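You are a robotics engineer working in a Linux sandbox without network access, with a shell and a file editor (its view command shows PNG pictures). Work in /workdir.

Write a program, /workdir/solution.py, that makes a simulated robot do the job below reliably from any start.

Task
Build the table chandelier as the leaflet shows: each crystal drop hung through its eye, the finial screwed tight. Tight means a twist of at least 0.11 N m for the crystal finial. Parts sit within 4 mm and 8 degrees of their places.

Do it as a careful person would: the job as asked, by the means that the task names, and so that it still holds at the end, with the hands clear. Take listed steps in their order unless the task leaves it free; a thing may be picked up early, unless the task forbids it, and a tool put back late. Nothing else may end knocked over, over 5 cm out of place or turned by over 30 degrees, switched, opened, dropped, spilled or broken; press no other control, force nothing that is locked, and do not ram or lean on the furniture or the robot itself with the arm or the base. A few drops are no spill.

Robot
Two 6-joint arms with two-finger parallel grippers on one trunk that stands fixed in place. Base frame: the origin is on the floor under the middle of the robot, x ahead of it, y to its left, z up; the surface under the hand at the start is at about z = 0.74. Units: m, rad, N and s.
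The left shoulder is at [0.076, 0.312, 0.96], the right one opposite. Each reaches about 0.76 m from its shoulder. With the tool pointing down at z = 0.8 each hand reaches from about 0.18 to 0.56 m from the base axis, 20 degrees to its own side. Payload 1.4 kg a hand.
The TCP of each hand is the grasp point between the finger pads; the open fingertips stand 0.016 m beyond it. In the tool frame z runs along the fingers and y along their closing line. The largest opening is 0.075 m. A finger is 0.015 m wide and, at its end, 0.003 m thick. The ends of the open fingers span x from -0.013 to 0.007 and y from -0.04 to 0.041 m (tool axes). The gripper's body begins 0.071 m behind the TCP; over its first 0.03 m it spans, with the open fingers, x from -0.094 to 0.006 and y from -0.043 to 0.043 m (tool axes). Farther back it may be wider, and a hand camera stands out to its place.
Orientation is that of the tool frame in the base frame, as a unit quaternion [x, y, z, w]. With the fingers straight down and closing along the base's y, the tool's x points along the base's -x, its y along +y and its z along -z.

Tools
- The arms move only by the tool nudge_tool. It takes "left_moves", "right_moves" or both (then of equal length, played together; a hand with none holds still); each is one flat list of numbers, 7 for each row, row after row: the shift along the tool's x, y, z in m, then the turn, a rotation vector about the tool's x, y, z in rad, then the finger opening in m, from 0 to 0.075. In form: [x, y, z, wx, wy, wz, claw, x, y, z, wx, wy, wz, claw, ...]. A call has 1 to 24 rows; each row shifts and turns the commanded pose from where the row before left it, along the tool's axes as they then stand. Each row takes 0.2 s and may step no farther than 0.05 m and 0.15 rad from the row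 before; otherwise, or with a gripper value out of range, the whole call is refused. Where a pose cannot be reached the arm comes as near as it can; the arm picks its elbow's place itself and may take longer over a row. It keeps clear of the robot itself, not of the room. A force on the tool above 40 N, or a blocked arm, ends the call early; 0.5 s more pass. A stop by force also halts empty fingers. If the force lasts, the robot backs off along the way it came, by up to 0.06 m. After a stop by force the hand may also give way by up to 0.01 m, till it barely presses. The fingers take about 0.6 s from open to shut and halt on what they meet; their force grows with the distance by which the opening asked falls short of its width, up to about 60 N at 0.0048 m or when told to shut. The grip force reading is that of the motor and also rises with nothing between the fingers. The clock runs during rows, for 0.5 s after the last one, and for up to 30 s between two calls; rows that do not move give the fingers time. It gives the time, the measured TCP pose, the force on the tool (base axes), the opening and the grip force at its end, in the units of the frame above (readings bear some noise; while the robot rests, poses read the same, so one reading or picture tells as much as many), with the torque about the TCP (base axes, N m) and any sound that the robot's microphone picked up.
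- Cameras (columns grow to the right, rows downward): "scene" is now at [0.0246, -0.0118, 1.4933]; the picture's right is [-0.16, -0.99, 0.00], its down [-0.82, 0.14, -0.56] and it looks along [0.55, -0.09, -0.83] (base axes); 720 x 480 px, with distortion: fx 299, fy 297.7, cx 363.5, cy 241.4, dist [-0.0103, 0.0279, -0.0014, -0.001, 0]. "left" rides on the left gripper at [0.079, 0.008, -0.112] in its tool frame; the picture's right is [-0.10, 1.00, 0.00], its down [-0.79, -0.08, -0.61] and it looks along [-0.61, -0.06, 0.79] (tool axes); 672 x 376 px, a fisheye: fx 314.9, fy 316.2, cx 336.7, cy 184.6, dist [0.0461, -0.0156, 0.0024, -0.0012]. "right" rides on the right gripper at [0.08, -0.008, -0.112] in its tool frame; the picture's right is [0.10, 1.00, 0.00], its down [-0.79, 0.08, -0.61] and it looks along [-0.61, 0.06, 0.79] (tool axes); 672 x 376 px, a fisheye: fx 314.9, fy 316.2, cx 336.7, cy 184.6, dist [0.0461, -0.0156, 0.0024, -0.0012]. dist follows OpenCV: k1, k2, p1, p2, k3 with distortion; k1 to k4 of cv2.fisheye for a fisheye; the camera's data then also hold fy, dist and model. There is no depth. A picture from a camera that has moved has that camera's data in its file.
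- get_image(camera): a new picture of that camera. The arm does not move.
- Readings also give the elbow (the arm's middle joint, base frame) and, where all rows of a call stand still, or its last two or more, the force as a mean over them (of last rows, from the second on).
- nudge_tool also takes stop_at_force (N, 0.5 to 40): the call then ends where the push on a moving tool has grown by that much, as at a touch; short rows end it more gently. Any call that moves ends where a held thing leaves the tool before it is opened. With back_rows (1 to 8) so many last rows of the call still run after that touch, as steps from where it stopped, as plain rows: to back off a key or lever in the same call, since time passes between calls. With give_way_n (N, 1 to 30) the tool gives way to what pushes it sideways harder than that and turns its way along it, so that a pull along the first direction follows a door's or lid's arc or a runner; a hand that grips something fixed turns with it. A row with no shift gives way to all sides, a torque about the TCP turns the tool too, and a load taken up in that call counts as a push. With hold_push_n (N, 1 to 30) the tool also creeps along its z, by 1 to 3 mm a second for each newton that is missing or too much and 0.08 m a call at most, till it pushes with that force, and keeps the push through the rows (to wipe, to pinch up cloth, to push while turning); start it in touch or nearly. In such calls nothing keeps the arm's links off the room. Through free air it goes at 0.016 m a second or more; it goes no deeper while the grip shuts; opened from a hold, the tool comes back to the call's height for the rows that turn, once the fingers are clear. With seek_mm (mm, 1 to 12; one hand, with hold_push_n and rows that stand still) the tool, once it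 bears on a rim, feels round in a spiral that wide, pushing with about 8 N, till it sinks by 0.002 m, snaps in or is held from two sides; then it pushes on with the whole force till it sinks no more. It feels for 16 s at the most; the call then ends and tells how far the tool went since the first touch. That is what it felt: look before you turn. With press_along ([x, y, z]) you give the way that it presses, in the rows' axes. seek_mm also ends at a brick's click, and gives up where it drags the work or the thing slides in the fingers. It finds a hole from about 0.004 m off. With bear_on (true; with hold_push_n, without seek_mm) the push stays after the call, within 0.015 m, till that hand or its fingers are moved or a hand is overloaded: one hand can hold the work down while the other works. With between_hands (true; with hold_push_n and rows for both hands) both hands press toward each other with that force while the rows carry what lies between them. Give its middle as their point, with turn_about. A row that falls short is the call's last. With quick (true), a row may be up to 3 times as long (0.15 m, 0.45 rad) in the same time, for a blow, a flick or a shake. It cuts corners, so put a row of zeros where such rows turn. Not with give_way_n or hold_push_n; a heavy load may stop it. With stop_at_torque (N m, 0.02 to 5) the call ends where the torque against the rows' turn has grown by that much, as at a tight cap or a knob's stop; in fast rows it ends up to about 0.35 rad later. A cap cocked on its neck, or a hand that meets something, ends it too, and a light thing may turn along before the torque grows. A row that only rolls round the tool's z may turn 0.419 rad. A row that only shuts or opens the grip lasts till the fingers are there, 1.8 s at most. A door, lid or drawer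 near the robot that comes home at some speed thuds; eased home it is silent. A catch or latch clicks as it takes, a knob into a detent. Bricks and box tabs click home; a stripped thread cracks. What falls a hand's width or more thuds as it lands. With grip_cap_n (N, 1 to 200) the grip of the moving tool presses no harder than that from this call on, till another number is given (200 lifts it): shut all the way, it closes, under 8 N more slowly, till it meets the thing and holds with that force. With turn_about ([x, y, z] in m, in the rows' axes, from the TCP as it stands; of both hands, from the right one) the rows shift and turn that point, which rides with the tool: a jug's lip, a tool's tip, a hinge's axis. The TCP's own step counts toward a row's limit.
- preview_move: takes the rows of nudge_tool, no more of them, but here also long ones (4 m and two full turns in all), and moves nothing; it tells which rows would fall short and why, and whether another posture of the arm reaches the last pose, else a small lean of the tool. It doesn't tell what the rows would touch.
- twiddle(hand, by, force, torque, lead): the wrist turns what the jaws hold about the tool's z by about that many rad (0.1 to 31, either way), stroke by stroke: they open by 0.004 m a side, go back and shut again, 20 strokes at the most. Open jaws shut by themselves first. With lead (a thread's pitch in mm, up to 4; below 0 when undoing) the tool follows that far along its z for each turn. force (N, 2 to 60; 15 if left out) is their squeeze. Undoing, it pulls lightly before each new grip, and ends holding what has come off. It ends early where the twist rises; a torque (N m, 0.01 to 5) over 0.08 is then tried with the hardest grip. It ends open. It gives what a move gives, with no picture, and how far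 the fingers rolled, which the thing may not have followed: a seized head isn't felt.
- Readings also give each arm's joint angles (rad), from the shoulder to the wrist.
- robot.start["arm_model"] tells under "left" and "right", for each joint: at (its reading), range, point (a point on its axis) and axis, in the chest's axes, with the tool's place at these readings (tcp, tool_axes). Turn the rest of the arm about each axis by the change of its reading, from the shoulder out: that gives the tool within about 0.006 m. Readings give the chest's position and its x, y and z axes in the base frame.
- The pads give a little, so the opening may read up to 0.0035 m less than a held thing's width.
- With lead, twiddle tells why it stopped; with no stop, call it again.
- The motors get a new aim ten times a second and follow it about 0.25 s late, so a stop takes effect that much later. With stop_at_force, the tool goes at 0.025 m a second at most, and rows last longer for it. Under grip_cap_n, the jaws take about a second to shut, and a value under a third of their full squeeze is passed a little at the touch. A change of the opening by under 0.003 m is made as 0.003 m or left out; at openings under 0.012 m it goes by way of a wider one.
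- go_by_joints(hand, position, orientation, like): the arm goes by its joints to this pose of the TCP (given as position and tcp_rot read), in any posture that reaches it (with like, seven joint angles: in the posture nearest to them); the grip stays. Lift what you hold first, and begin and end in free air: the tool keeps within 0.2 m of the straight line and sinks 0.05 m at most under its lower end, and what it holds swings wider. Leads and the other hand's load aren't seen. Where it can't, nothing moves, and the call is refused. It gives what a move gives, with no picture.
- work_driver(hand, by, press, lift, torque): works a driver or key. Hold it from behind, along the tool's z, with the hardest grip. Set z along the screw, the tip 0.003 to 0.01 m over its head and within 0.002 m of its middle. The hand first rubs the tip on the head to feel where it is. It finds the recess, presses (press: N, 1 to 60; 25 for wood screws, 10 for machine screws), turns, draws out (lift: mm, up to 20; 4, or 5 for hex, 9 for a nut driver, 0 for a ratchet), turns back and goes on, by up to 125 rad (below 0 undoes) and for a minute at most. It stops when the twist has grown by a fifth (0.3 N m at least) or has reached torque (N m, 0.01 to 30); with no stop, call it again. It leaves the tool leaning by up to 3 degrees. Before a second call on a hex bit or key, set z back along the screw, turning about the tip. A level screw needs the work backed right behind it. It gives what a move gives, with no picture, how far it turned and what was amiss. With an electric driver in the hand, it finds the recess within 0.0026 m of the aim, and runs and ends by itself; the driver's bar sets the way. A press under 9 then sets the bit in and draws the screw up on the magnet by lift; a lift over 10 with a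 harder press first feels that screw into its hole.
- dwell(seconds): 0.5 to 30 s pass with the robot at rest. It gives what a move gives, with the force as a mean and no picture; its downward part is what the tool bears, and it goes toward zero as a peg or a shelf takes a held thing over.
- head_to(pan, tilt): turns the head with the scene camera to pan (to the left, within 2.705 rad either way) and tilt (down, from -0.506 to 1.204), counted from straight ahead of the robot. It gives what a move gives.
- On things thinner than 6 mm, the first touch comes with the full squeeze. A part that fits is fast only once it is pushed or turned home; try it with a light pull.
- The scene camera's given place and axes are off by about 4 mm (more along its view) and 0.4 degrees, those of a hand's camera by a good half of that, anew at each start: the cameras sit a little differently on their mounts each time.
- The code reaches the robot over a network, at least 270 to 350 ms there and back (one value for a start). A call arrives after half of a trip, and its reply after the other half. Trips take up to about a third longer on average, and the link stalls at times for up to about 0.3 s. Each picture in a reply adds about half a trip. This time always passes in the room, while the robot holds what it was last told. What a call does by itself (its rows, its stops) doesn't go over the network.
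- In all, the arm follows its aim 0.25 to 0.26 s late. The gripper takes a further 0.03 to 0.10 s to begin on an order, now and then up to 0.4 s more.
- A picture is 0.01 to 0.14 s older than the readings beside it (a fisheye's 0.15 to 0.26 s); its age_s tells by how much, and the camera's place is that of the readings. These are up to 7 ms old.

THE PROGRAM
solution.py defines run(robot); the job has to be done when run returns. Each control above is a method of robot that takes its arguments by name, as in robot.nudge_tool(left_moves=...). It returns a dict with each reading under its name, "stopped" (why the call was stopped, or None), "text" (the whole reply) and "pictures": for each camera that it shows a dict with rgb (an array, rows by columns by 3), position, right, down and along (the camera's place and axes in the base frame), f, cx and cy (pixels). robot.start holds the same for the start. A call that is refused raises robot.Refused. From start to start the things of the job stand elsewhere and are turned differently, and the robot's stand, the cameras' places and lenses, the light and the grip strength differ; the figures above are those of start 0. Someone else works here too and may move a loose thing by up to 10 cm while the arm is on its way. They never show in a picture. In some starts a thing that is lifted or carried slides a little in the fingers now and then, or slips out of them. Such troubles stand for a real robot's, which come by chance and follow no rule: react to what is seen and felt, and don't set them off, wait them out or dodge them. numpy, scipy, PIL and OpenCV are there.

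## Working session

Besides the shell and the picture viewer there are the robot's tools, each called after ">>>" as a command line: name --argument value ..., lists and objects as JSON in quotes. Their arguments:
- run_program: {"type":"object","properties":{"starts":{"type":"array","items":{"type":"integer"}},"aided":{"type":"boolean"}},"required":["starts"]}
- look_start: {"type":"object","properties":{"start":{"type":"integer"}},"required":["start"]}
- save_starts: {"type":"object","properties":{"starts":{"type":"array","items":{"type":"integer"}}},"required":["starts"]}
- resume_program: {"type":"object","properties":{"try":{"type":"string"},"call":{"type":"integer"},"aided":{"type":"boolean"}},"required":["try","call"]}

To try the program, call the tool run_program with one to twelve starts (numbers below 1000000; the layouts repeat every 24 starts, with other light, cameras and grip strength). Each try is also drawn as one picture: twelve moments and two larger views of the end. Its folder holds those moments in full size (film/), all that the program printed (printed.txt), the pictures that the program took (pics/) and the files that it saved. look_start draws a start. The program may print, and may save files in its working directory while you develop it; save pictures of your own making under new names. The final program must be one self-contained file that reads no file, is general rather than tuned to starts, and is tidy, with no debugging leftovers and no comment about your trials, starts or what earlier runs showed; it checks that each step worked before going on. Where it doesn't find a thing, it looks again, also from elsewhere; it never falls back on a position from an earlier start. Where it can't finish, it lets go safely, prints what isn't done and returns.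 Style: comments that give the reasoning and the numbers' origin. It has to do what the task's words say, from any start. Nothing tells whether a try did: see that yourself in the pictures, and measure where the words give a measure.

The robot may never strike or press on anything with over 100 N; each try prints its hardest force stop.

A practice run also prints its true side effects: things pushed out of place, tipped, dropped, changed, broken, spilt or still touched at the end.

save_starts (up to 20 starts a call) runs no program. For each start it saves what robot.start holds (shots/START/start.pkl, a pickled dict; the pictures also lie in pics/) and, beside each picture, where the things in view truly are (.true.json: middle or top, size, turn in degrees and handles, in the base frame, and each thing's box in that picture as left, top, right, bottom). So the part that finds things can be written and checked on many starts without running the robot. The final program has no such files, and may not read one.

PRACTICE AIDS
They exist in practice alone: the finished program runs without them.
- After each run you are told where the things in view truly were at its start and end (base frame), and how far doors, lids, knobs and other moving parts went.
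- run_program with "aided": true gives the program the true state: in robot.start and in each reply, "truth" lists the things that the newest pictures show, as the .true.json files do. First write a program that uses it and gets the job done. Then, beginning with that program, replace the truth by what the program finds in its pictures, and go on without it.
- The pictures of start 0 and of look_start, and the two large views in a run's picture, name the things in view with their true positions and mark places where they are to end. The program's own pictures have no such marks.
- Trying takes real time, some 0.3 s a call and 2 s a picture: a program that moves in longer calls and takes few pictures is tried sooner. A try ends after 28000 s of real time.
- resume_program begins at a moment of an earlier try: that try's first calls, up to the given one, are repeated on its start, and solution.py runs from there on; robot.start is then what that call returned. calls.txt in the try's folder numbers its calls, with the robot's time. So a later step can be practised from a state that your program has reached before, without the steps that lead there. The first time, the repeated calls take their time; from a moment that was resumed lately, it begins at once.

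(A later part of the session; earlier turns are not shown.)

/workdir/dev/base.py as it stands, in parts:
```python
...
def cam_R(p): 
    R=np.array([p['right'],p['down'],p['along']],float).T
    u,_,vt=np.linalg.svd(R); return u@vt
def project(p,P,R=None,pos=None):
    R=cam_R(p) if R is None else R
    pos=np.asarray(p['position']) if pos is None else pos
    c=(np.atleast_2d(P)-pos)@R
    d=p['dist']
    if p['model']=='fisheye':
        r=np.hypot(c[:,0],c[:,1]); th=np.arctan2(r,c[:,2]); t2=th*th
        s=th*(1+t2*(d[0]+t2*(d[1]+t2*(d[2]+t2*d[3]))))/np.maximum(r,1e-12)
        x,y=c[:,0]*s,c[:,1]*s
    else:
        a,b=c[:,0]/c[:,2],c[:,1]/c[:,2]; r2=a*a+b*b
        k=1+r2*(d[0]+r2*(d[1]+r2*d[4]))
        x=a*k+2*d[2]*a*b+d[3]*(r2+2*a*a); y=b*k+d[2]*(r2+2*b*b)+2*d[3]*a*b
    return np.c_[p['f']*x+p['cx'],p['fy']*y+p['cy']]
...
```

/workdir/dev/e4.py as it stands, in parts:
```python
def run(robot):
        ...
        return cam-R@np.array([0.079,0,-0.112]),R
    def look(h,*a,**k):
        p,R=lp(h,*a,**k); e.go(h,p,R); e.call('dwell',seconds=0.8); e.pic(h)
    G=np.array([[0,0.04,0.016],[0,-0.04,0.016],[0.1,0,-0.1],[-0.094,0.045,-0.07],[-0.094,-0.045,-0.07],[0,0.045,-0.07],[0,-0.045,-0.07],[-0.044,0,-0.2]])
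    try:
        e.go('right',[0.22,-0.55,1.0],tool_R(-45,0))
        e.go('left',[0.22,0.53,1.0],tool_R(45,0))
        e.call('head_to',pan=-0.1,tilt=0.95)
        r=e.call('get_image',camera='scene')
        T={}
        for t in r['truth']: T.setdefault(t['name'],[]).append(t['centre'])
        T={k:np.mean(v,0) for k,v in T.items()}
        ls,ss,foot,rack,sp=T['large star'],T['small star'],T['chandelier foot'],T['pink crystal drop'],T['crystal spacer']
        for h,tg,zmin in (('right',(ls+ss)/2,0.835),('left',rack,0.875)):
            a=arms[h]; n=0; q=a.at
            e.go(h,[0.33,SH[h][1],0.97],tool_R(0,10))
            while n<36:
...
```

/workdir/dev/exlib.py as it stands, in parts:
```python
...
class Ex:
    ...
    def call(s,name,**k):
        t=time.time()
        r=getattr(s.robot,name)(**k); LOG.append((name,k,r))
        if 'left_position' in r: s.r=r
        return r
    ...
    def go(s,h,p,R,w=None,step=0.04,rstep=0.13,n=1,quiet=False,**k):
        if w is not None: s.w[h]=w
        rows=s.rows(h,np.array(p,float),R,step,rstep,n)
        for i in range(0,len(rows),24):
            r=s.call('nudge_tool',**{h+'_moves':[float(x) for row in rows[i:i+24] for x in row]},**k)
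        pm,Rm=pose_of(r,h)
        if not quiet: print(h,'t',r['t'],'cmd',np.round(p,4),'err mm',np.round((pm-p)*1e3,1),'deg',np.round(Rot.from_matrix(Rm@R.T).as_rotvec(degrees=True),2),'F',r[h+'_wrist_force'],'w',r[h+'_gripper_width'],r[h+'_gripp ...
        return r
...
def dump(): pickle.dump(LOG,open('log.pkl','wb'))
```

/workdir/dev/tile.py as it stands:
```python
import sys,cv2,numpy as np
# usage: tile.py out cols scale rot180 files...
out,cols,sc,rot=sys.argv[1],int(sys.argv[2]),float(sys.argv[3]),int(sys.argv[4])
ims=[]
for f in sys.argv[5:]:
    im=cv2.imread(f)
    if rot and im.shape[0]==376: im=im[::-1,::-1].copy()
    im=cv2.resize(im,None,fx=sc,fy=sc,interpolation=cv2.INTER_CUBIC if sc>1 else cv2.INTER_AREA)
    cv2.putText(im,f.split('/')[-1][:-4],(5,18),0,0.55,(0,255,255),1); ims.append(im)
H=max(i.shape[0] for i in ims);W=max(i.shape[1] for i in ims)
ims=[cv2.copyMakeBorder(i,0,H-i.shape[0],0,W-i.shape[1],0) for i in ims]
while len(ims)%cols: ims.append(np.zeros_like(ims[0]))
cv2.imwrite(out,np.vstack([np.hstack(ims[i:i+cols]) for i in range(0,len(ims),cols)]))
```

>>> run_program --starts '[6,9,14]' --aided true

```text
start 6: the program ran to its end; ended at 437 s after 284 calls; force stops 0; side effects: none; picture: runs/008_start6/film.png
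truly, at the start (base frame, m): chandelier foot middle [0.572, 0.004, 0.835], turned -15.0 degrees; large star middle [0.571, -0.248, 0.759], turned -40.0 degrees; crystal spacer middle [0.489, -0.346, 0.775], turned -85.0 degrees; small star middle [0.44, -0.241, 0.759], turned -40.0 degrees; clear crystal drop middle [0.565, 0.287, 0.804], turned -101.0 degrees; clear crystal drop middle [0.557, 0.244, 0.804], turned -101.0 degrees; clear crystal drop middle [0.548, 0.201, 0.804], turned -101.0 degrees; clear crystal drop middle [0.54, 0.157, 0.804], turned -101.0 degrees; pink crystal drop middle [0.492, 0.301, 0.796], turned -101.0 degrees; pink crystal drop middle [0.483, 0.258, 0.796], turned -101.0 degrees; pink crystal drop middle [0.475, 0.215, 0.796], turned -101.0 degrees; pink crystal drop middle [0.466, 0.172, 0.796], turned -101.0 degrees; purple crystal drop middle [0.418, 0.316, 0.788], turned -101.0 degrees; purple crystal drop middle [0.41, 0.272, 0.788], turned -101.0 degrees; purple crystal drop middle [0.401, 0.229, 0.788], turned -101.0 degrees; purple crystal drop middle [0.393, 0.186, 0.788], turned -101.0 degrees
truly, at the end (base frame, m): chandelier foot middle [0.572, 0.004, 0.835], turned -15.0 degrees; large star middle [0.574, -0.248, 0.759], turned -40.0 degrees; crystal spacer middle [0.492, -0.346, 0.775], turned -85.0 degrees; small star middle [0.443, -0.241, 0.759], turned -41.0 degrees; clear crystal drop middle [0.565, 0.287, 0.804], turned -101.0 degrees; clear crystal drop middle [0.557, 0.244, 0.804], turned -101.0 degrees; clear crystal drop middle [0.548, 0.201, 0.804], turned -101.0 degrees; clear crystal drop middle [0.54, 0.157, 0.804], turned -101.0 degrees; pink crystal drop middle [0.492, 0.301, 0.796], turned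 -101.0 degrees; pink crystal drop middle [0.483, 0.258, 0.796], turned -101.0 degrees; pink crystal drop middle [0.475, 0.215, 0.796], turned -101.0 degrees; pink crystal drop middle [0.466, 0.172, 0.796], turned -101.0 degrees; purple crystal drop middle [0.418, 0.316, 0.788], turned -101.0 degrees; purple crystal drop middle [0.41, 0.272, 0.788], turned -101.0 degrees; purple crystal drop middle [0.401, 0.229, 0.788], turned -101.0 degrees; purple crystal drop middle [0.393, 0.186, 0.788], turned -101.0 degrees

start 9: the program ran to its end; ended at 434 s after 284 calls; force stops 0; side effects: none; picture: runs/008_start9/film.png
truly, at the start (base frame, m): chandelier foot middle [0.462, 0.003, 0.835], turned 92.0 degrees; large star middle [0.507, -0.198, 0.759], turned -43.0 degrees; crystal spacer middle [0.419, -0.29, 0.775], turned -88.0 degrees; small star middle [0.376, -0.183, 0.759], turned -43.0 degrees; clear crystal drop middle [0.559, 0.274, 0.804], turned -87.0 degrees; clear crystal drop middle [0.561, 0.23, 0.804], turned -87.0 degrees; clear crystal drop middle [0.564, 0.186, 0.804], turned -87.0 degrees; clear crystal drop middle [0.566, 0.143, 0.804], turned -87.0 degrees; pink crystal drop middle [0.484, 0.27, 0.796], turned -87.0 degrees; pink crystal drop middle [0.486, 0.226, 0.796], turned -87.0 degrees; pink crystal drop middle [0.489, 0.182, 0.796], turned -87.0 degrees; pink crystal drop middle [0.491, 0.138, 0.796], turned -87.0 degrees; purple crystal drop middle [0.409, 0.266, 0.788], turned -87.0 degrees; purple crystal drop middle [0.411, 0.222, 0.788], turned -87.0 degrees; purple crystal drop middle [0.414, 0.178, 0.788], turned -87.0 degrees; purple crystal drop middle [0.416, 0.134, 0.788], turned -87.0 degrees
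truly, at the end (base frame, m): chandelier foot middle [0.462, 0.003, 0.835], turned 92.0 degrees; large star middle [0.507, -0.198, 0.759], turned -43.0 degrees; crystal spacer middle [0.419, -0.29, 0.775], turned -88.0 degrees; small star middle [0.376, -0.183, 0.759], turned -43.0 degrees; clear crystal drop middle [0.559, 0.274, 0.804], turned -87.0 degrees; clear crystal drop middle [0.561, 0.23, 0.804], turned -87.0 degrees; clear crystal drop middle [0.564, 0.186, 0.804], turned -87.0 degrees; clear crystal drop middle [0.566, 0.143, 0.804], turned -87.0 degrees; pink crystal drop middle [0.484, 0.27, 0.796], turned -87.0 degrees; pink crystal drop middle [0.486, 0.226, 0.796], turned -87.0 degrees; pink crystal drop middle [0.489, 0.182, 0.796], turned -87.0 degrees; pink crystal drop middle [0.491, 0.138, 0.796], turned -87.0 degrees; purple crystal drop middle [0.409, 0.266, 0.788], turned -87.0 degrees; purple crystal drop middle [0.411, 0.222, 0.788], turned -87.0 degrees; purple crystal drop middle [0.414, 0.178, 0.788], turned -87.0 degrees; purple crystal drop middle [0.416, 0.134, 0.788], turned -87.0 degrees

start 14: the program ran to its end; ended at 439 s after 284 calls; force stops 0; side effects: none; picture: runs/008_start14/film.png
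truly, at the start (base frame, m): chandelier foot middle [0.576, 0.001, 0.835], turned 101.0 degrees; large star middle [0.55, -0.208, 0.759], turned -45.0 degrees; crystal spacer middle [0.46, -0.298, 0.775], turned -90.0 degrees; small star middle [0.42, -0.19, 0.759], turned -45.0 degrees; clear crystal drop middle [0.614, 0.309, 0.804], turned -120.0 degrees; clear crystal drop middle [0.593, 0.27, 0.804], turned -120.0 degrees; clear crystal drop middle [0.571, 0.232, 0.804], turned -120.0 degrees; clear crystal drop middle [0.549, 0.194, 0.804], turned -120.0 degrees; pink crystal drop middle [0.549, 0.346, 0.796], turned -120.0 degrees; pink crystal drop middle [0.527, 0.307, 0.796], turned -120.0 degrees; pink crystal drop middle [0.506, 0.269, 0.796], turned -120.0 degrees; pink crystal drop middle [0.484, 0.231, 0.796], turned -120.0 degrees; purple crystal drop middle [0.484, 0.383, 0.788], turned -120.0 degrees; purple crystal drop middle [0.462, 0.344, 0.788], turned -120.0 degrees; purple crystal drop middle [0.44, 0.306, 0.788], turned -120.0 degrees; purple crystal drop middle [0.419, 0.268, 0.788], turned -120.0 degrees
truly, at the end (base frame, m): chandelier foot middle [0.576, 0.001, 0.835], turned 101.0 degrees; large star middle [0.559, -0.208, 0.759], turned -47.0 degrees; crystal spacer middle [0.467, -0.296, 0.775], turned -92.0 degrees; small star middle [0.429, -0.187, 0.759], turned -46.0 degrees; clear crystal drop middle [0.614, 0.309, 0.804], turned -120.0 degrees; clear crystal drop middle [0.593, 0.27, 0.804], turned -120.0 degrees; clear crystal drop middle [0.571, 0.232, 0.804], turned -120.0 degrees; clear crystal drop middle [0.549, 0.194, 0.804], turned -120.0 degrees; pink crystal drop middle [0.549, 0.346, 0.796], turned -120.0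 degrees; pink crystal drop middle [0.527, 0.307, 0.796], turned -120.0 degrees; pink crystal drop middle [0.506, 0.269, 0.796], turned -120.0 degrees; pink crystal drop middle [0.484, 0.231, 0.796], turned -120.0 degrees; purple crystal drop middle [0.484, 0.383, 0.788], turned -120.0 degrees; purple crystal drop middle [0.462, 0.344, 0.788], turned -120.0 degrees; purple crystal drop middle [0.44, 0.306, 0.788], turned -120.0 degrees; purple crystal drop middle [0.419, 0.268, 0.788], turned -120.0 degrees
```

View /workdir/runs/007_start18/film.png

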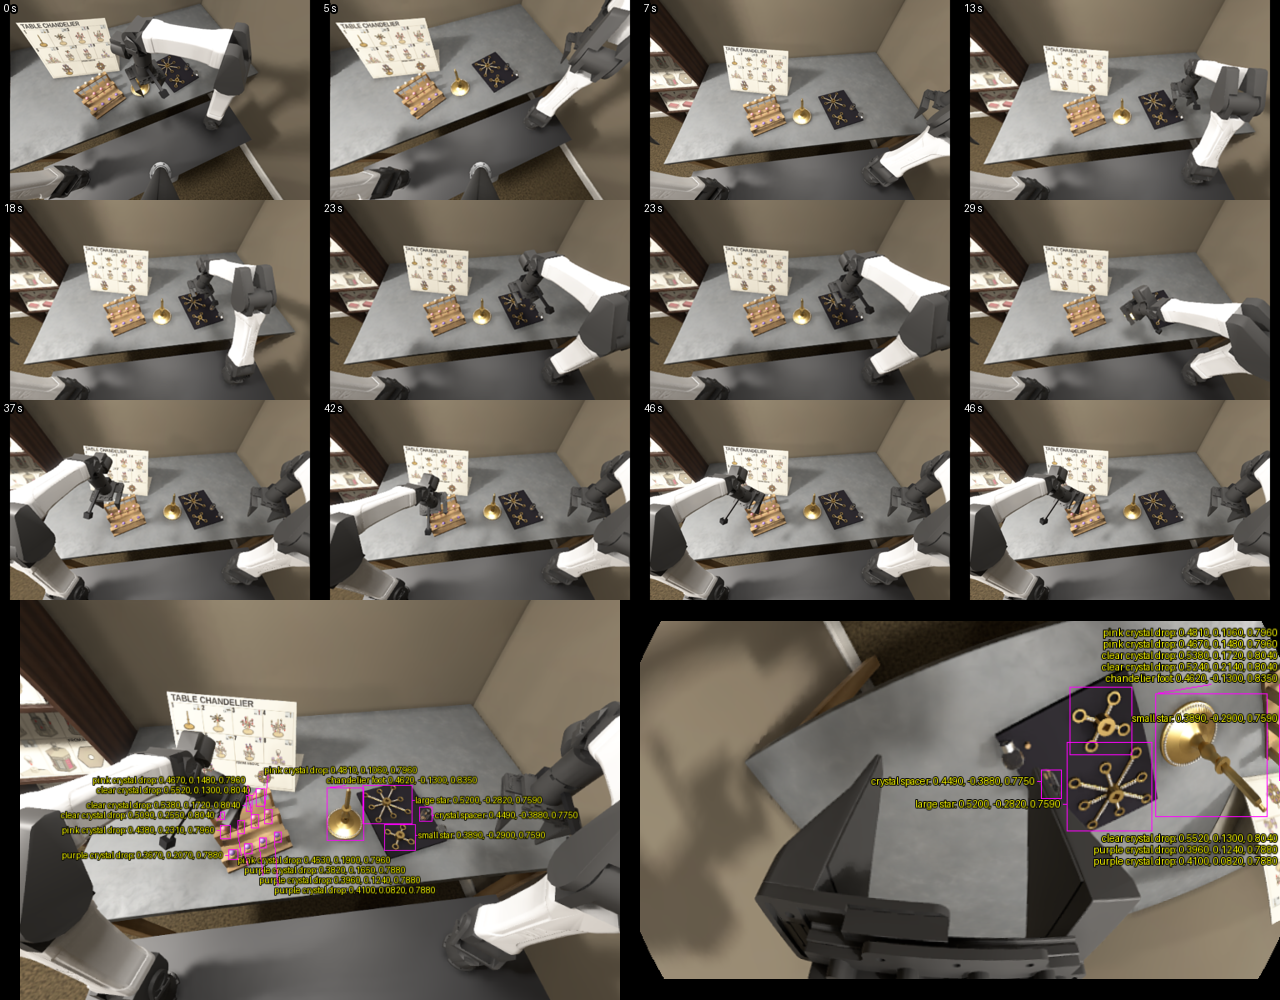

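```bash
cd /workdir; P=runs/008_start6/pics; ls $P/*.png | tail -23 | xargs -n1 basename | tr '\n' ' '; F=($(ls $P/*.png | tail -23)); python3 dev/tile.py view/a.png 3 0.8 1 ${F[@]:0:15};  python3 dev/tile.py view/b.png 2 1.2 1 ${F[@]:15:8}; tail -9 runs/008_start6/out.txt | cut -c1-140
```

```text
264_right.png 266_left.png 269_right.png 271_left.png 273_right.png 275_left.png 277_right.png 279_left.png 281_right.png 283_left.png 288_left.png 290_left.png 292_left.png 294_left.png 296_left.png 302_right.png 305_right.png 308_right.png 311_right.png 316_right.png 319_right.png 322_right.png 326_right.png right t 406.6 cmd [0.5863 0.0125 0.9134] err mm [-12.7   6.1 -21.5] deg [-2.53  3.7   2.75] F [6.9, 3.2, -0.1] w 0.0751 0.0 None []
right t 410.1 cmd [0.5782 0.0077 0.8644] err mm [-13.6   5.4 -18.3] deg [-2.48  3.73  2.78] F [4.6, 2.0, -1.2] w 0.0751 0.0 None []
right t 413.8 cmd [ 0.5009 -0.0382  0.8602] err mm [ -8.3   6.9 -14.5] deg [-1.47  2.52  2.99] F [3.8, 3.2, -1.4] w 0.0751 0.1 None []
right t 418.4 cmd [ 0.33 -0.2   1.  ] err mm [12.2  2.4 -8. ] deg [ 0.75 -0.45  4.55] F [0.2, 0.3, -2.5] w 0.0751 0.1 None []
right t 420.5 cmd [ 0.4154 -0.2448  0.7816] err mm [1.5 3.  2.4] deg [-0.55  1.11  2.54] F [-3.8, -0.6, -0.4] w 0.0751 0.0 None []
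right t 424.7 cmd [ 0.3984 -0.2475  0.7699] err mm [-6.   1.  -0.7] deg [-0.99  4.13  3.  ] F [-0.4, 1.5, 3.5] w 0.0751 0.1 None []
right t 429.2 cmd [ 0.4383 -0.2413  0.7827] err mm [21.7  8.   1.2] deg [ 1.44 -3.8   3.42] F [-5.6, -1.5, 0.2] w 0.0751 0.0 None []
right t 433.0 cmd [ 0.38 -0.3   0.9 ] err mm [13.2  1.6  1.4] deg [-0.29  1.28  3.31] F [3.6, -0.3, 2.8] w 0.0751 0.1 None []
right t 434.7 cmd [ 0.4658 -0.3476  0.7803] err mm [10.6  7.   4.8] deg [-0.25  1.65  2.3 ] F [-0.2, 0.6, 1.3] w 0.0751 0.1 None []
```

View /workdir/view/a.png

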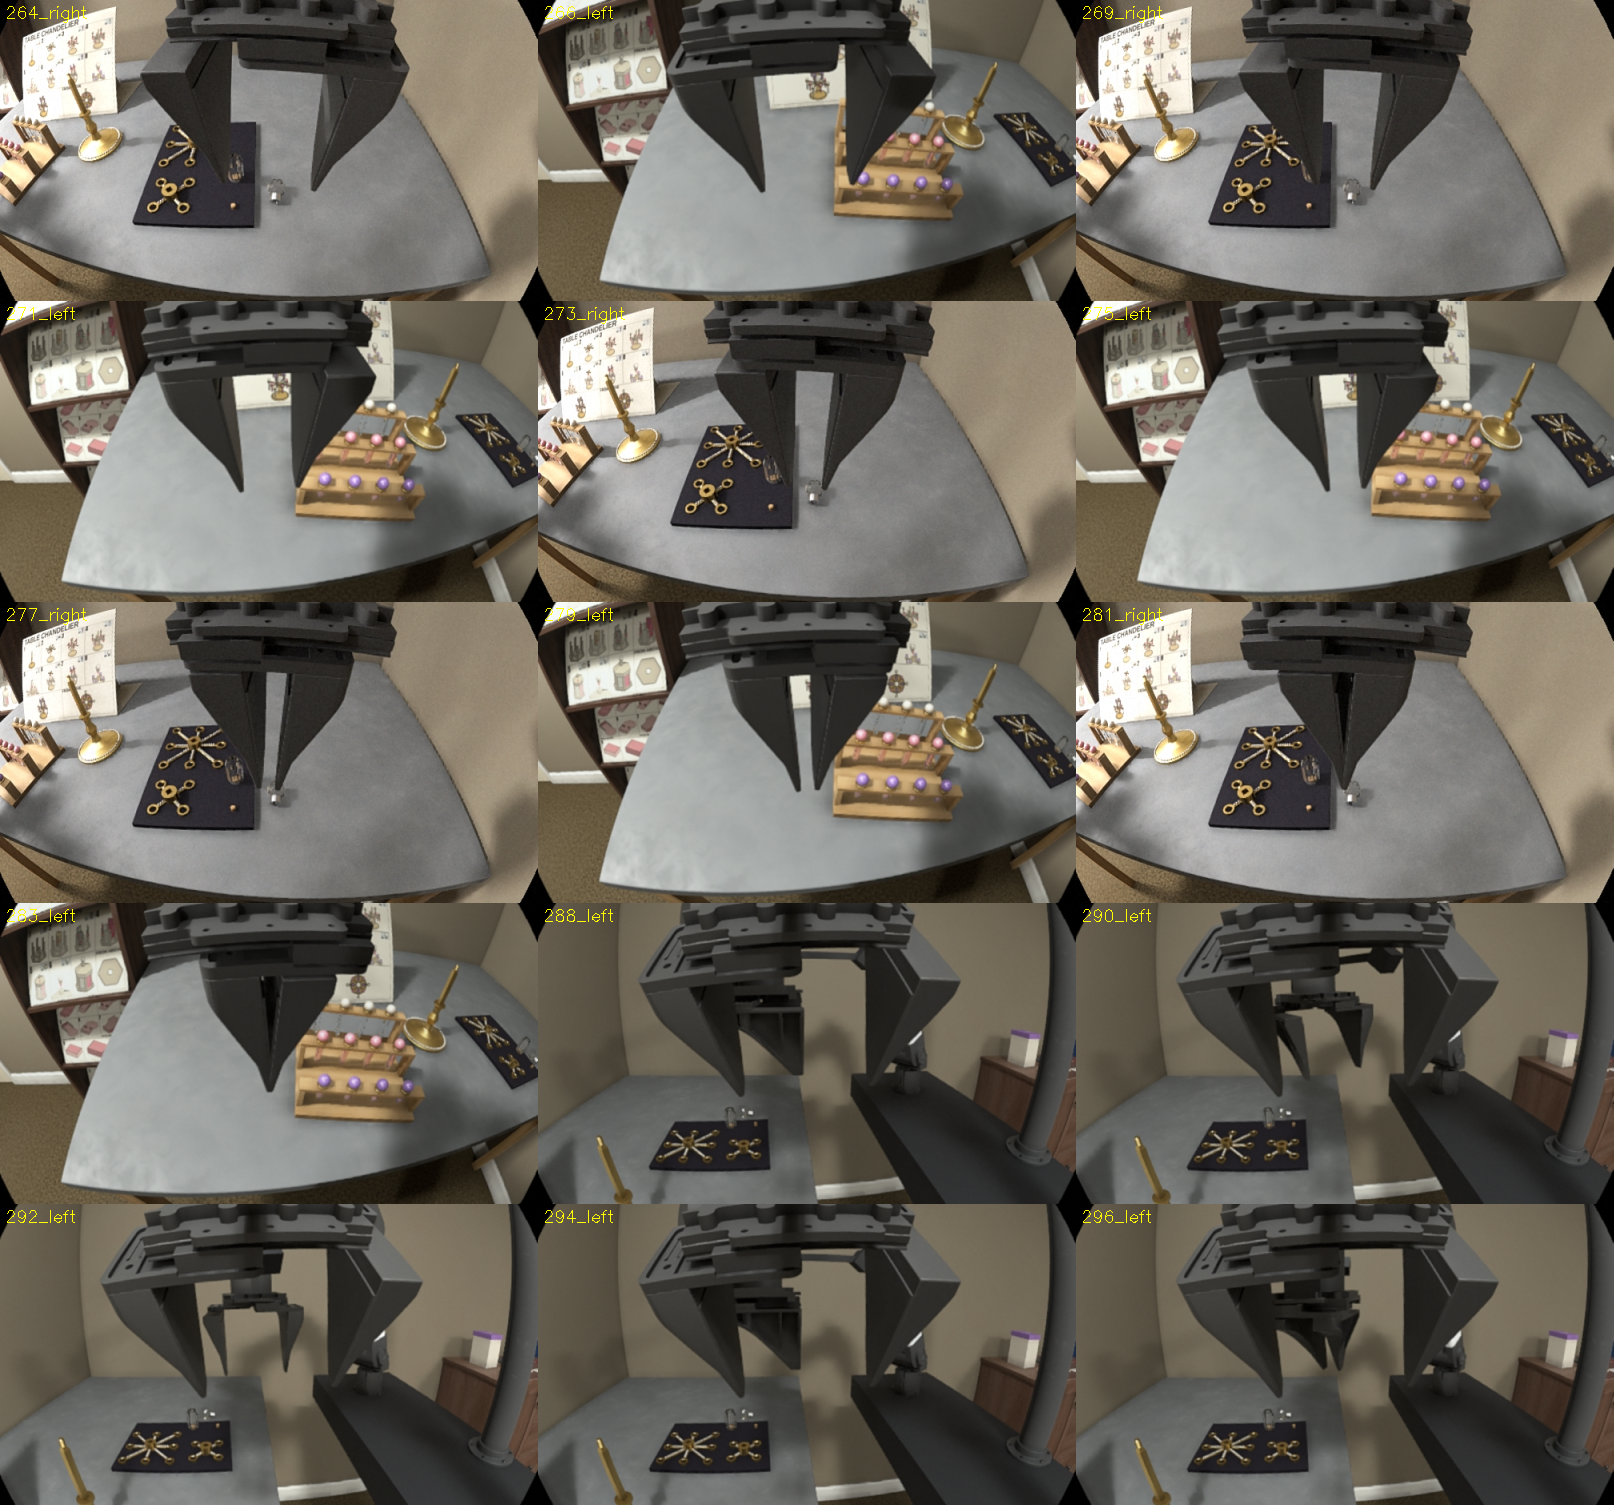

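View /workdir/view/b.png

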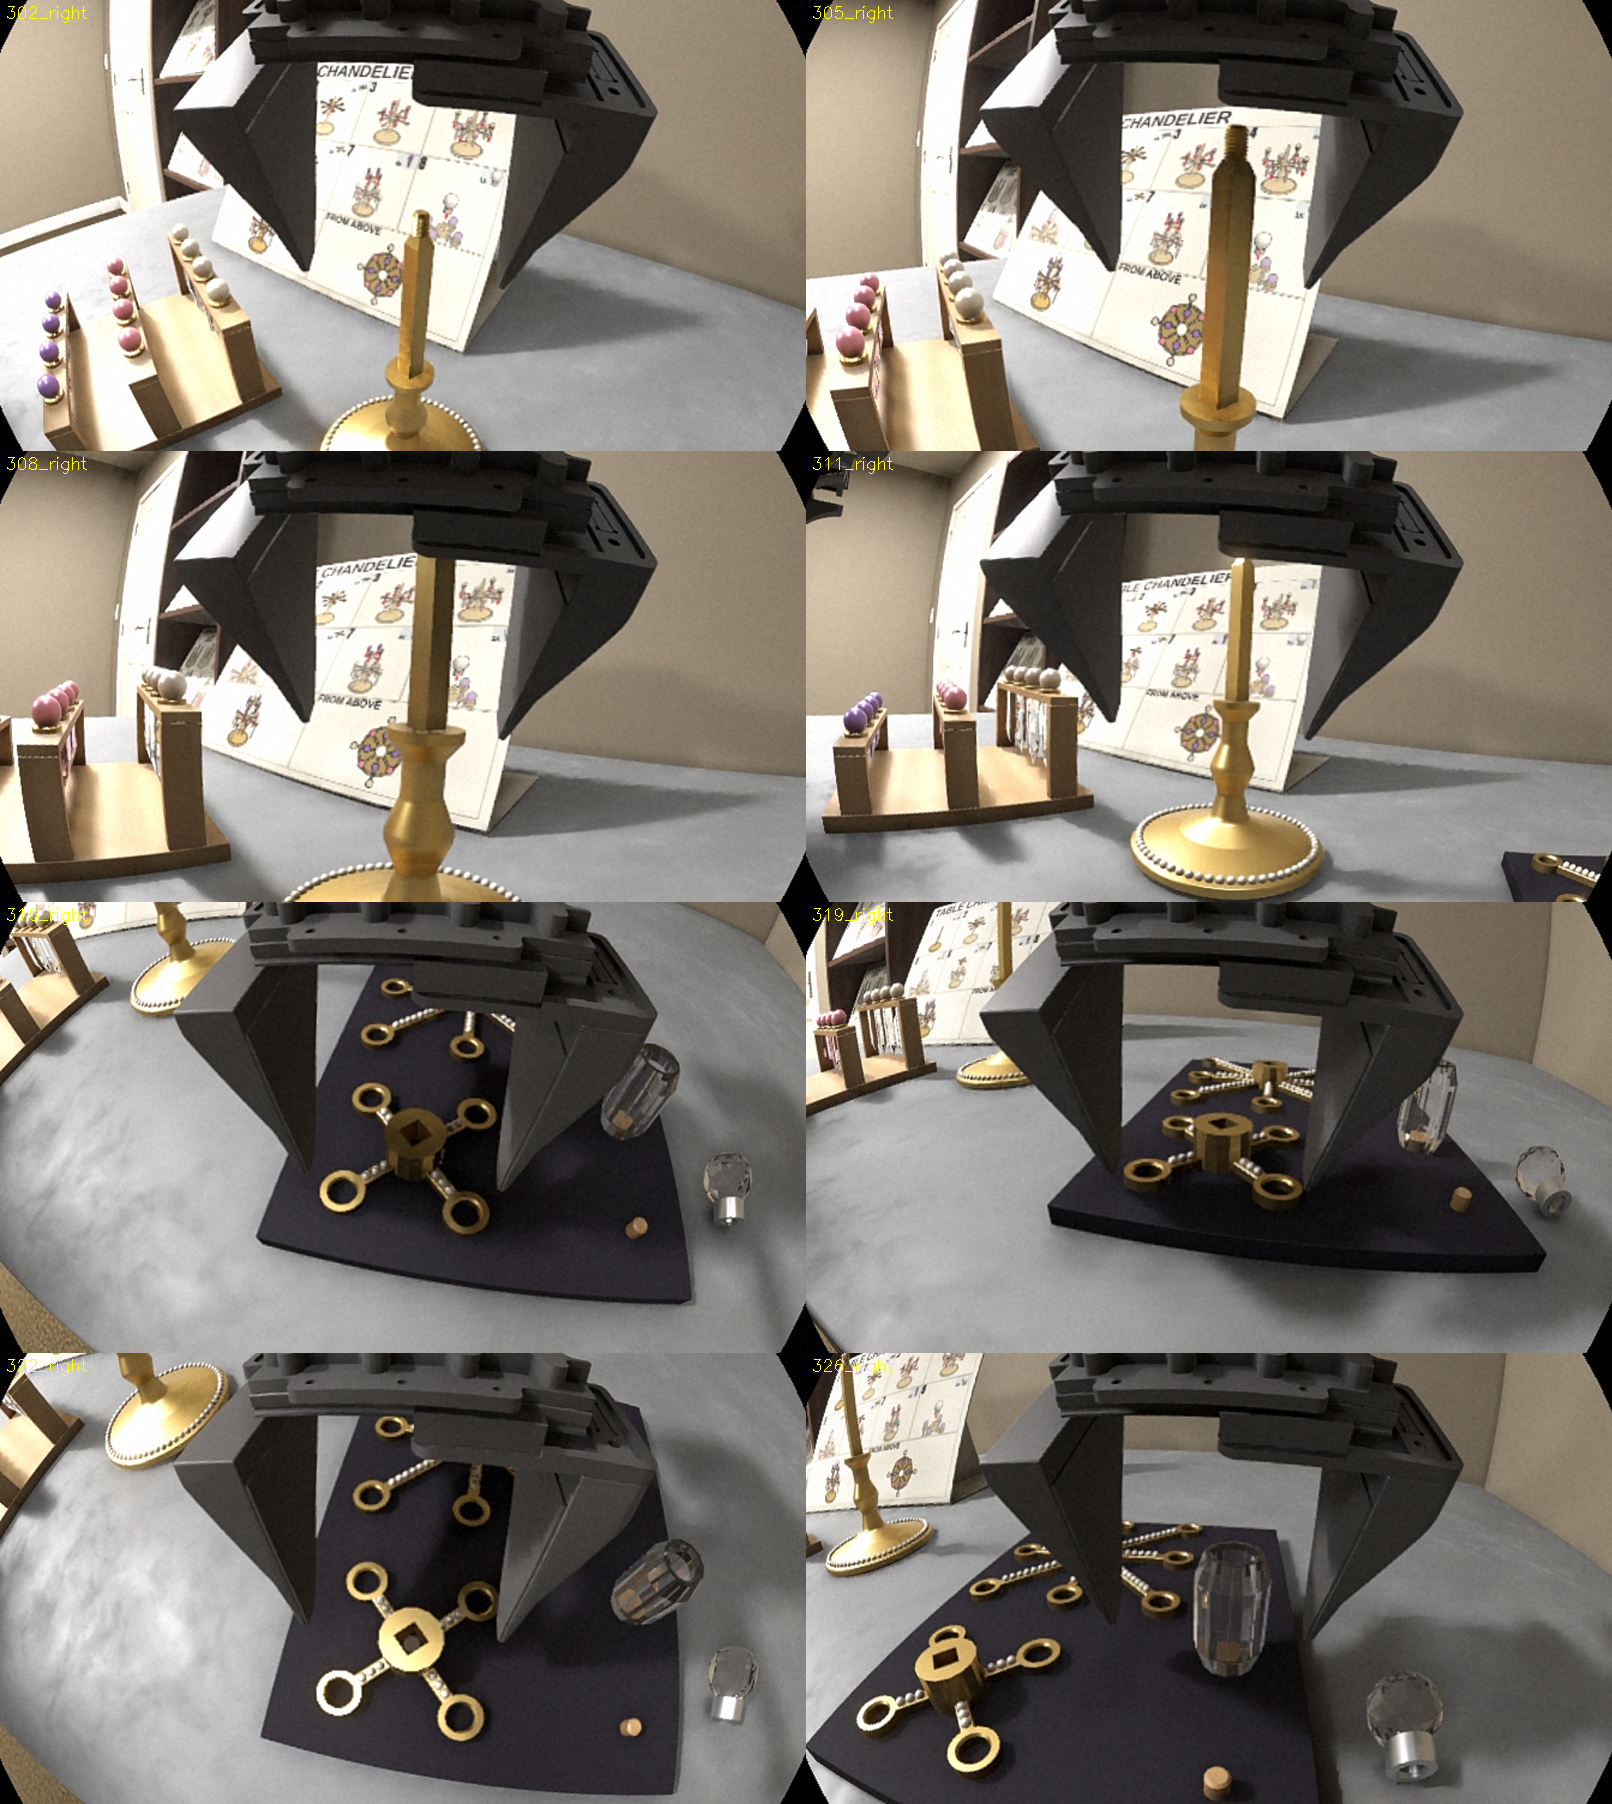

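```bash
cd /workdir
cat > dev/fit.py <<'E'
import sys; sys.path.insert(0,'/workdir/dev')
from base import *
from scipy.optimize import least_squares
def rotv(v): return cv2.Rodrigues(np.asarray(v,float))[0]
def Rz(a): return rotv([0,0,a])
def samp(img,uv):
    uv=np.asarray(uv,np.float32); sh=uv.shape[:-1]; u=uv.reshape(-1,2); n=len(u); m=-n%1000
    u=np.vstack([u,np.zeros((m,2),np.float32)]).reshape(-1,1000,2)
    o=cv2.remap(img,u,None,cv2.INTER_LINEAR,borderMode=cv2.BORDER_REPLICATE)
    return o.reshape(n+m,-1)[:n].reshape(sh+img.shape[2:])
def load(run):
    L=pickle.load(open(f'/workdir/runs/{run}/log.pkl','rb')); out=[]; last=None; truth=None; prev=None
    for name,k,r in L:
        if 'left_position' in r: prev=last; last=r
        if name=='get_image':
            c=k['camera']
            if c=='scene' and truth is None: truth=r.get('truth')
            out.append(dict(cam=c,p=r['pictures'][c],r=last,truth=r.get('truth')))
    return L[0][2],out,truth
def gold(rgb):
    f=rgb.astype(np.float32); y=(f[...,0]+f[...,1])/2
    return y-f[...,2]
def edges(img,uv,nrm,L,sign=1):
    """offset along nrm (outward) of the strongest fall of img"""
    t=np.arange(-L-1,L+1.01,0.5)
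    pr=samp(img,uv[:,None]+t[None,:,None]*nrm[:,None])
    g=(pr[:,:-4]-pr[:,4:])
    g=np.linalg.norm(g,axis=2) if g.ndim==3 else g*sign
    t=t[2:-2]
    k=np.clip(np.argmax(g*np.exp(-0.5*(t/(1.2*L))**2),1),1,len(t)-2); i=np.arange(len(g))
    a,b,c=g[i,k-1],g[i,k],g[i,k+1]
    d=np.clip(0.5*(a-c)/np.minimum(a-2*b+c,-1e-6),-1,1)
    return t[k]+0.5*d,b
E
cat > dev/c1.py <<'E'
from fit import *
G0=dict(long=0.0765,short=0.055,small=0.0385,ro=0.0095,ri=0.0058,zt=0.004,zb=0.0,dx=0.,dy=0.)
def eyes(G,ls,ss,yaw):
    E=[]
    for k in range(8): E.append(ls+Rz(yaw+k*np.pi/4)@[G['long'] if k%2==0 else G['short'],0,0])
    for k in range(4): E.append(ss+[G['dx'],G['dy'],0]+Rz(yaw+k*np.pi/2)@[G['small'],0,0])
    return np.array(E),np.r_[yaw+np.arange(8)*np.pi/4,yaw+np.arange(4)*np.pi/2]
def outline(G,ls,ss,yaw,cam,sel=None):
    E,A=eyes(G,ls,ss,yaw); P=[];N=[]
    for e,a in zip(E,A):
        for r,sg,ph in ((G['ro'],1,np.linspace(-2.4,2.4,15)),(G['ri'],-1,np.arange(12)*np.pi/6)):
            n=np.c_[np.cos(a+ph),np.sin(a+ph),0*ph]; P.append(e+r*n); N.append(sg*n)
    P=np.vstack(P);N=np.vstack(N)
    if sel is None: sel=np.sum(N*(cam-P),1)>0
    P[:,2]=0.75+np.where(sel,G['zb'],G['zt'])
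    return P,N,sel
def normals(p,P,N,R,pos):
    uv=project(p,P,R,pos); T=np.c_[-N[:,1],N[:,0],0*N[:,0]]
    t=project(p,P+1e-4*T,R,pos)-uv; n=np.c_[t[:,1],-t[:,0]]; n/=np.linalg.norm(n,axis=1,keepdims=True)
    o=project(p,P+1e-4*N,R,pos)-uv
    return uv,n*np.sign(np.sum(n*o,1))[:,None]
def fit_view(p,G,ls,ss,yaw):
    R,pos=cam_R(p),np.array(p['position'])
    f=p['rgb'].astype(np.float32); img=gold(p['rgb'])+0.3*f.mean(2)
    img=np.sqrt(np.maximum(img,0)+5)*10
    E,A=eyes(G,ls,ss,yaw); E[:,2]=0.753
    ph=np.arange(8)*np.pi/4; c=np.c_[np.cos(ph),np.sin(ph),0*ph]
    bl=cv2.GaussianBlur(img,(0,0),1.0); best=None
    for rot in np.radians([-4,-2,0,2,4]):
        R1=R@Rz(rot)
        a=project(p,(E[:,None]+0.0077*c).reshape(-1,3),R1,pos); b=project(p,np.vstack([(E[:,None]+0.013*c).reshape(-1,3),np.repeat(E,8,0)]),R1,pos)
        sh=np.stack(np.meshgrid(np.arange(-40,41,2.),np.arange(-40,41,2.)),-1).reshape(-1,1,2)
        s=samp(bl,a+sh).mean(1)-samp(bl,b+sh).mean(1); k=s.argmax()
        if best is None or s[k]>best[0]: best=(s[k],a+sh[k],(E[:,None]+0.0077*c).reshape(-1,3))
    x=least_squares(lambda x:(project(p,best[2],rotv(x)@R,pos)-best[1]).ravel(),np.zeros(3)).x
    x=np.r_[x,0,0,0]
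    for L in (4,3,2,1.5,1.5):
        R1,p1=rotv(x[:3])@R,pos+x[3:]
        P,N,sel=outline(G,ls,ss,yaw,p1); uv,n=normals(p,P,N,R1,p1)
        d,s=edges(img,uv,n,L); ok=(s>8)&(uv[:,0]>5)&(uv[:,0]<667)&(uv[:,1]>4)&(uv[:,1]<372)
        tg=uv+d[:,None]*n
        res=lambda x:np.r_[np.sum((project(p,P[ok],rotv(x[:3])@R,pos+x[3:])-tg[ok])*n[ok],1),x[3:]/0.03]
        o=least_squares(res,x,loss='cauchy',f_scale=0.5,x_scale=0.01); x=o.x
    return dict(x=x,R=rotv(x[:3])@R,pos=pos+x[3:],tg=tg,n=n,ok=ok,sel=sel,mad=np.median(np.abs(o.fun)),cnt=int((np.abs(o.fun)<0.7).sum()))
if __name__=='__main__':
  G=dict(G0)
  for run in ('008_start6','008_start9','008_start14'):
    st,V,truth=load(run); T={t['name']:t for t in truth}
    ls=np.array(T['large star']['centre']);ss=np.array(T['small star']['centre']); yaw=np.arctan2(*(ls-ss)[[1,0]])+np.arctan2(18,130)-np.pi/4
    V=[v for v in V if v['cam']=='right'][:36]
    G['dx']=G['dy']=0
    for it in range(3):
        F=[fit_view(v['p'],G,ls,ss,yaw) for v in V]
        good=[i for i,f in enumerate(F) if f['cnt']>120]
        keys=[k for k in G if k not in('long','zb')]
        def res(z):
            g=dict(G); g.update({k:G[k]+z[i] for i,k in enumerate(keys)}); out=[]
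            for i in good:
                f=F[i]; P,_,_=outline(g,ls,ss,yaw,None,f['sel']); out.append(np.sum((project(V[i]['p'],P,f['R'],f['pos'])-f['tg'])*f['n'],1)[f['ok']])
            return out
        # Schur: project out each view's pose
        z=np.zeros(len(keys)); r0=res(z); Jg=[[ (a-b)/1e-5 for a,b in zip(res(z+1e-5*np.eye(len(keys))[j]),r0)] for j in range(len(keys))]
        H=np.zeros((len(keys),)*2); b=np.zeros(len(keys))
        for m,i in enumerate(good):
            f=F[i]; P,_,_=outline(G,ls,ss,yaw,None,f['sel']); pr=lambda x:np.sum((project(V[i]['p'],P,rotv(x[:3])@f['R'],f['pos']+x[3:]))*f['n'],1)[f['ok']]
            Jp=np.array([(pr(1e-6*e)-pr(0*e))/1e-6 for e in np.eye(6)]).T; w=1/np.sqrt(1+(r0[m]/0.5)**2)
            A=np.array([Jg[j][m] for j in range(len(keys))]).T*w[:,None]; Jp=Jp*w[:,None]; Q=np.linalg.qr(Jp)[0]
            A=A-Q@(Q.T@A); H+=A.T@A; b+=A.T@(r0[m]*w)
        z=-np.linalg.solve(H,b)
        for i,k in enumerate(keys): G[k]+=z[i]
        print(run,len(good),np.round(np.median([f['mad'] for f in F]),3),{k:round(v*1e3,2) for k,v in G.items()})
    pickle.dump((st,[(v['r'],{k:x for k,x in v['p'].items() if k!='rgb'}) for v in V],F,ls,ss),open(f'/workdir/dev/cal_{run}_right.pkl','wb'))
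    print([f['cnt'] for f in F])
    print(np.round([np.r_[np.degrees(f['x'][:3]),f['x'][3:]*1e3] for f in F[:6]],1))
E
cd dev; time python3 c1.py
```

```text
008_start6 36 0.516 {'long': 76.5, 'short': np.float64(54.6), 'small': np.float64(38.36), 'ro': np.float64(9.89), 'ri': np.float64(5.86), 'zt': np.float64(2.54), 'zb': 0.0, 'dx': np.float64(-0.6), 'dy': np.float64(-0.01)}
008_start6 36 0.347 {'long': 76.5, 'short': np.float64(54.44), 'small': np.float64(38.27), 'ro': np.float64(10.08), 'ri': np.float64(5.85), 'zt': np.float64(1.65), 'zb': 0.0, 'dx': np.float64(-0.83), 'dy': np.float64(-0.01)}
008_start6 36 0.258 {'long': 76.5, 'short': np.float64(54.38), 'small': np.float64(38.24), 'ro': np.float64(10.14), 'ri': np.float64(5.87), 'zt': np.float64(1.35), 'zb': 0.0, 'dx': np.float64(-0.9), 'dy': np.float64(0.0)}
[296, 286, 300, 260, 308, 261, 303, 230, 240, 235, 281, 224, 271, 262, 240, 251, 292, 229, 249, 269, 267, 252, 268, 257, 268, 285, 299, 244, 283, 239, 252, 317, 275, 256, 271, 270]
[[ 0.1  1.2 -2.  -3.8 -0.7 -2.6]
 [-0.1  1.1 -1.9 -3.6 -3.3 -5.1]
 [ 0.   0.9 -1.7 -3.  -0.6 -3. ]
 [ 1.4  2.3 -1.3 -4.8 -0.1 -5. ]
 [ 0.1  1.2 -1.8  0.2  2.3 -1.1]
 [-0.2  0.4 -1.3  1.1  2.  -2.5]]
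008_start9 36 0.239 {'long': 76.5, 'short': np.float64(54.35), 'small': np.float64(38.23), 'ro': np.float64(10.2), 'ri': np.float64(5.9), 'zt': np.float64(1.28), 'zb': 0.0, 'dx': np.float64(-0.15), 'dy': np.float64(-0.02)}
008_start9 36 0.228 {'long': 76.5, 'short': np.float64(54.35), 'small': np.float64(38.22), 'ro': np.float64(10.22), 'ri': np.float64(5.92), 'zt': np.float64(1.26), 'zb': 0.0, 'dx': np.float64(-0.21), 'dy': np.float64(-0.02)}
008_start9 36 0.223 {'long': 76.5, 'short': np.float64(54.34), 'small': np.float64(38.22), 'ro': np.float64(10.22), 'ri': np.float64(5.93), 'zt': np.float64(1.26), 'zb': 0.0, 'dx': np.float64(-0.23), 'dy': np.float64(-0.02)}
[285, 294, 290, 292, 273, 254, 296, 243, 234, 237, 278, 235, 286, 298, 236, 236, 261, 253, 292, 246, 244, 269, 255, 263, 280, 250, 248, 249, 267, 306, 260, 247, 290, 274, 266, 275]
[[-2.   1.3  0.2  4.   2.2 -1.3]
 [-2.5  1.3  0.2  3.7  3.2 -4.5]
 [-2.3  1.3  0.7  5.1  4.5 -1.3]
 [-0.6  1.5  0.4  2.3  1.7 -3.3]
 [-2.   1.4  0.5  4.7 -0.7 -2.2]
 [-2.   1.1  0.8  6.4  1.9 -1.8]]
008_start14 35 0.264 {'long': 76.5, 'short': np.float64(54.35), 'small': np.float64(38.22), 'ro': np.float64(10.26), 'ri': np.float64(5.88), 'zt': np.float64(1.28), 'zb': 0.0, 'dx': np.float64(-0.61), 'dy': np.float64(0.06)}
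008_start14 34 0.211 {'long': 76.5, 'short': np.float64(54.35), 'small': np.float64(38.22), 'ro': np.float64(10.28), 'ri': np.float64(5.86), 'zt': np.float64(1.3), 'zb': 0.0, 'dx': np.float64(-0.8), 'dy': np.float64(0.09)}
008_start14 34 0.206 {'long': 76.5, 'short': np.float64(54.35), 'small': np.float64(38.22), 'ro': np.float64(10.29), 'ri': np.float64(5.85), 'zt': np.float64(1.3), 'zb': 0.0, 'dx': np.float64(-0.86), 'dy': np.float64(0.09)}
[294, 288, 304, 296, 249, 248, 300, 262, 241, 238, 274, 60, 290, 298, 250, 239, 273, 227, 253, 301, 262, 243, 264, 248, 264, 252, 255, 255, 249, 264, 83, 296, 272, 263, 287, 265]
[[-2.5  2.   4.7 11.4  2.   2.9]
 [-3.9  2.5  4.4 12.1  8.3  1.1]
 [-3.6  2.6  4.9 12.3  6.4  5.4]
 [-1.8  0.   3.9  9.5 -0.6 -2.9]
 [-2.7  1.8  4.9  4.4 -4.1  2. ]
 [-4.3  2.3  4.7 -3.2 -5.9 -0.9]]
real	0m27.079s
user	0m28.092s
sys	0m1.384s
```

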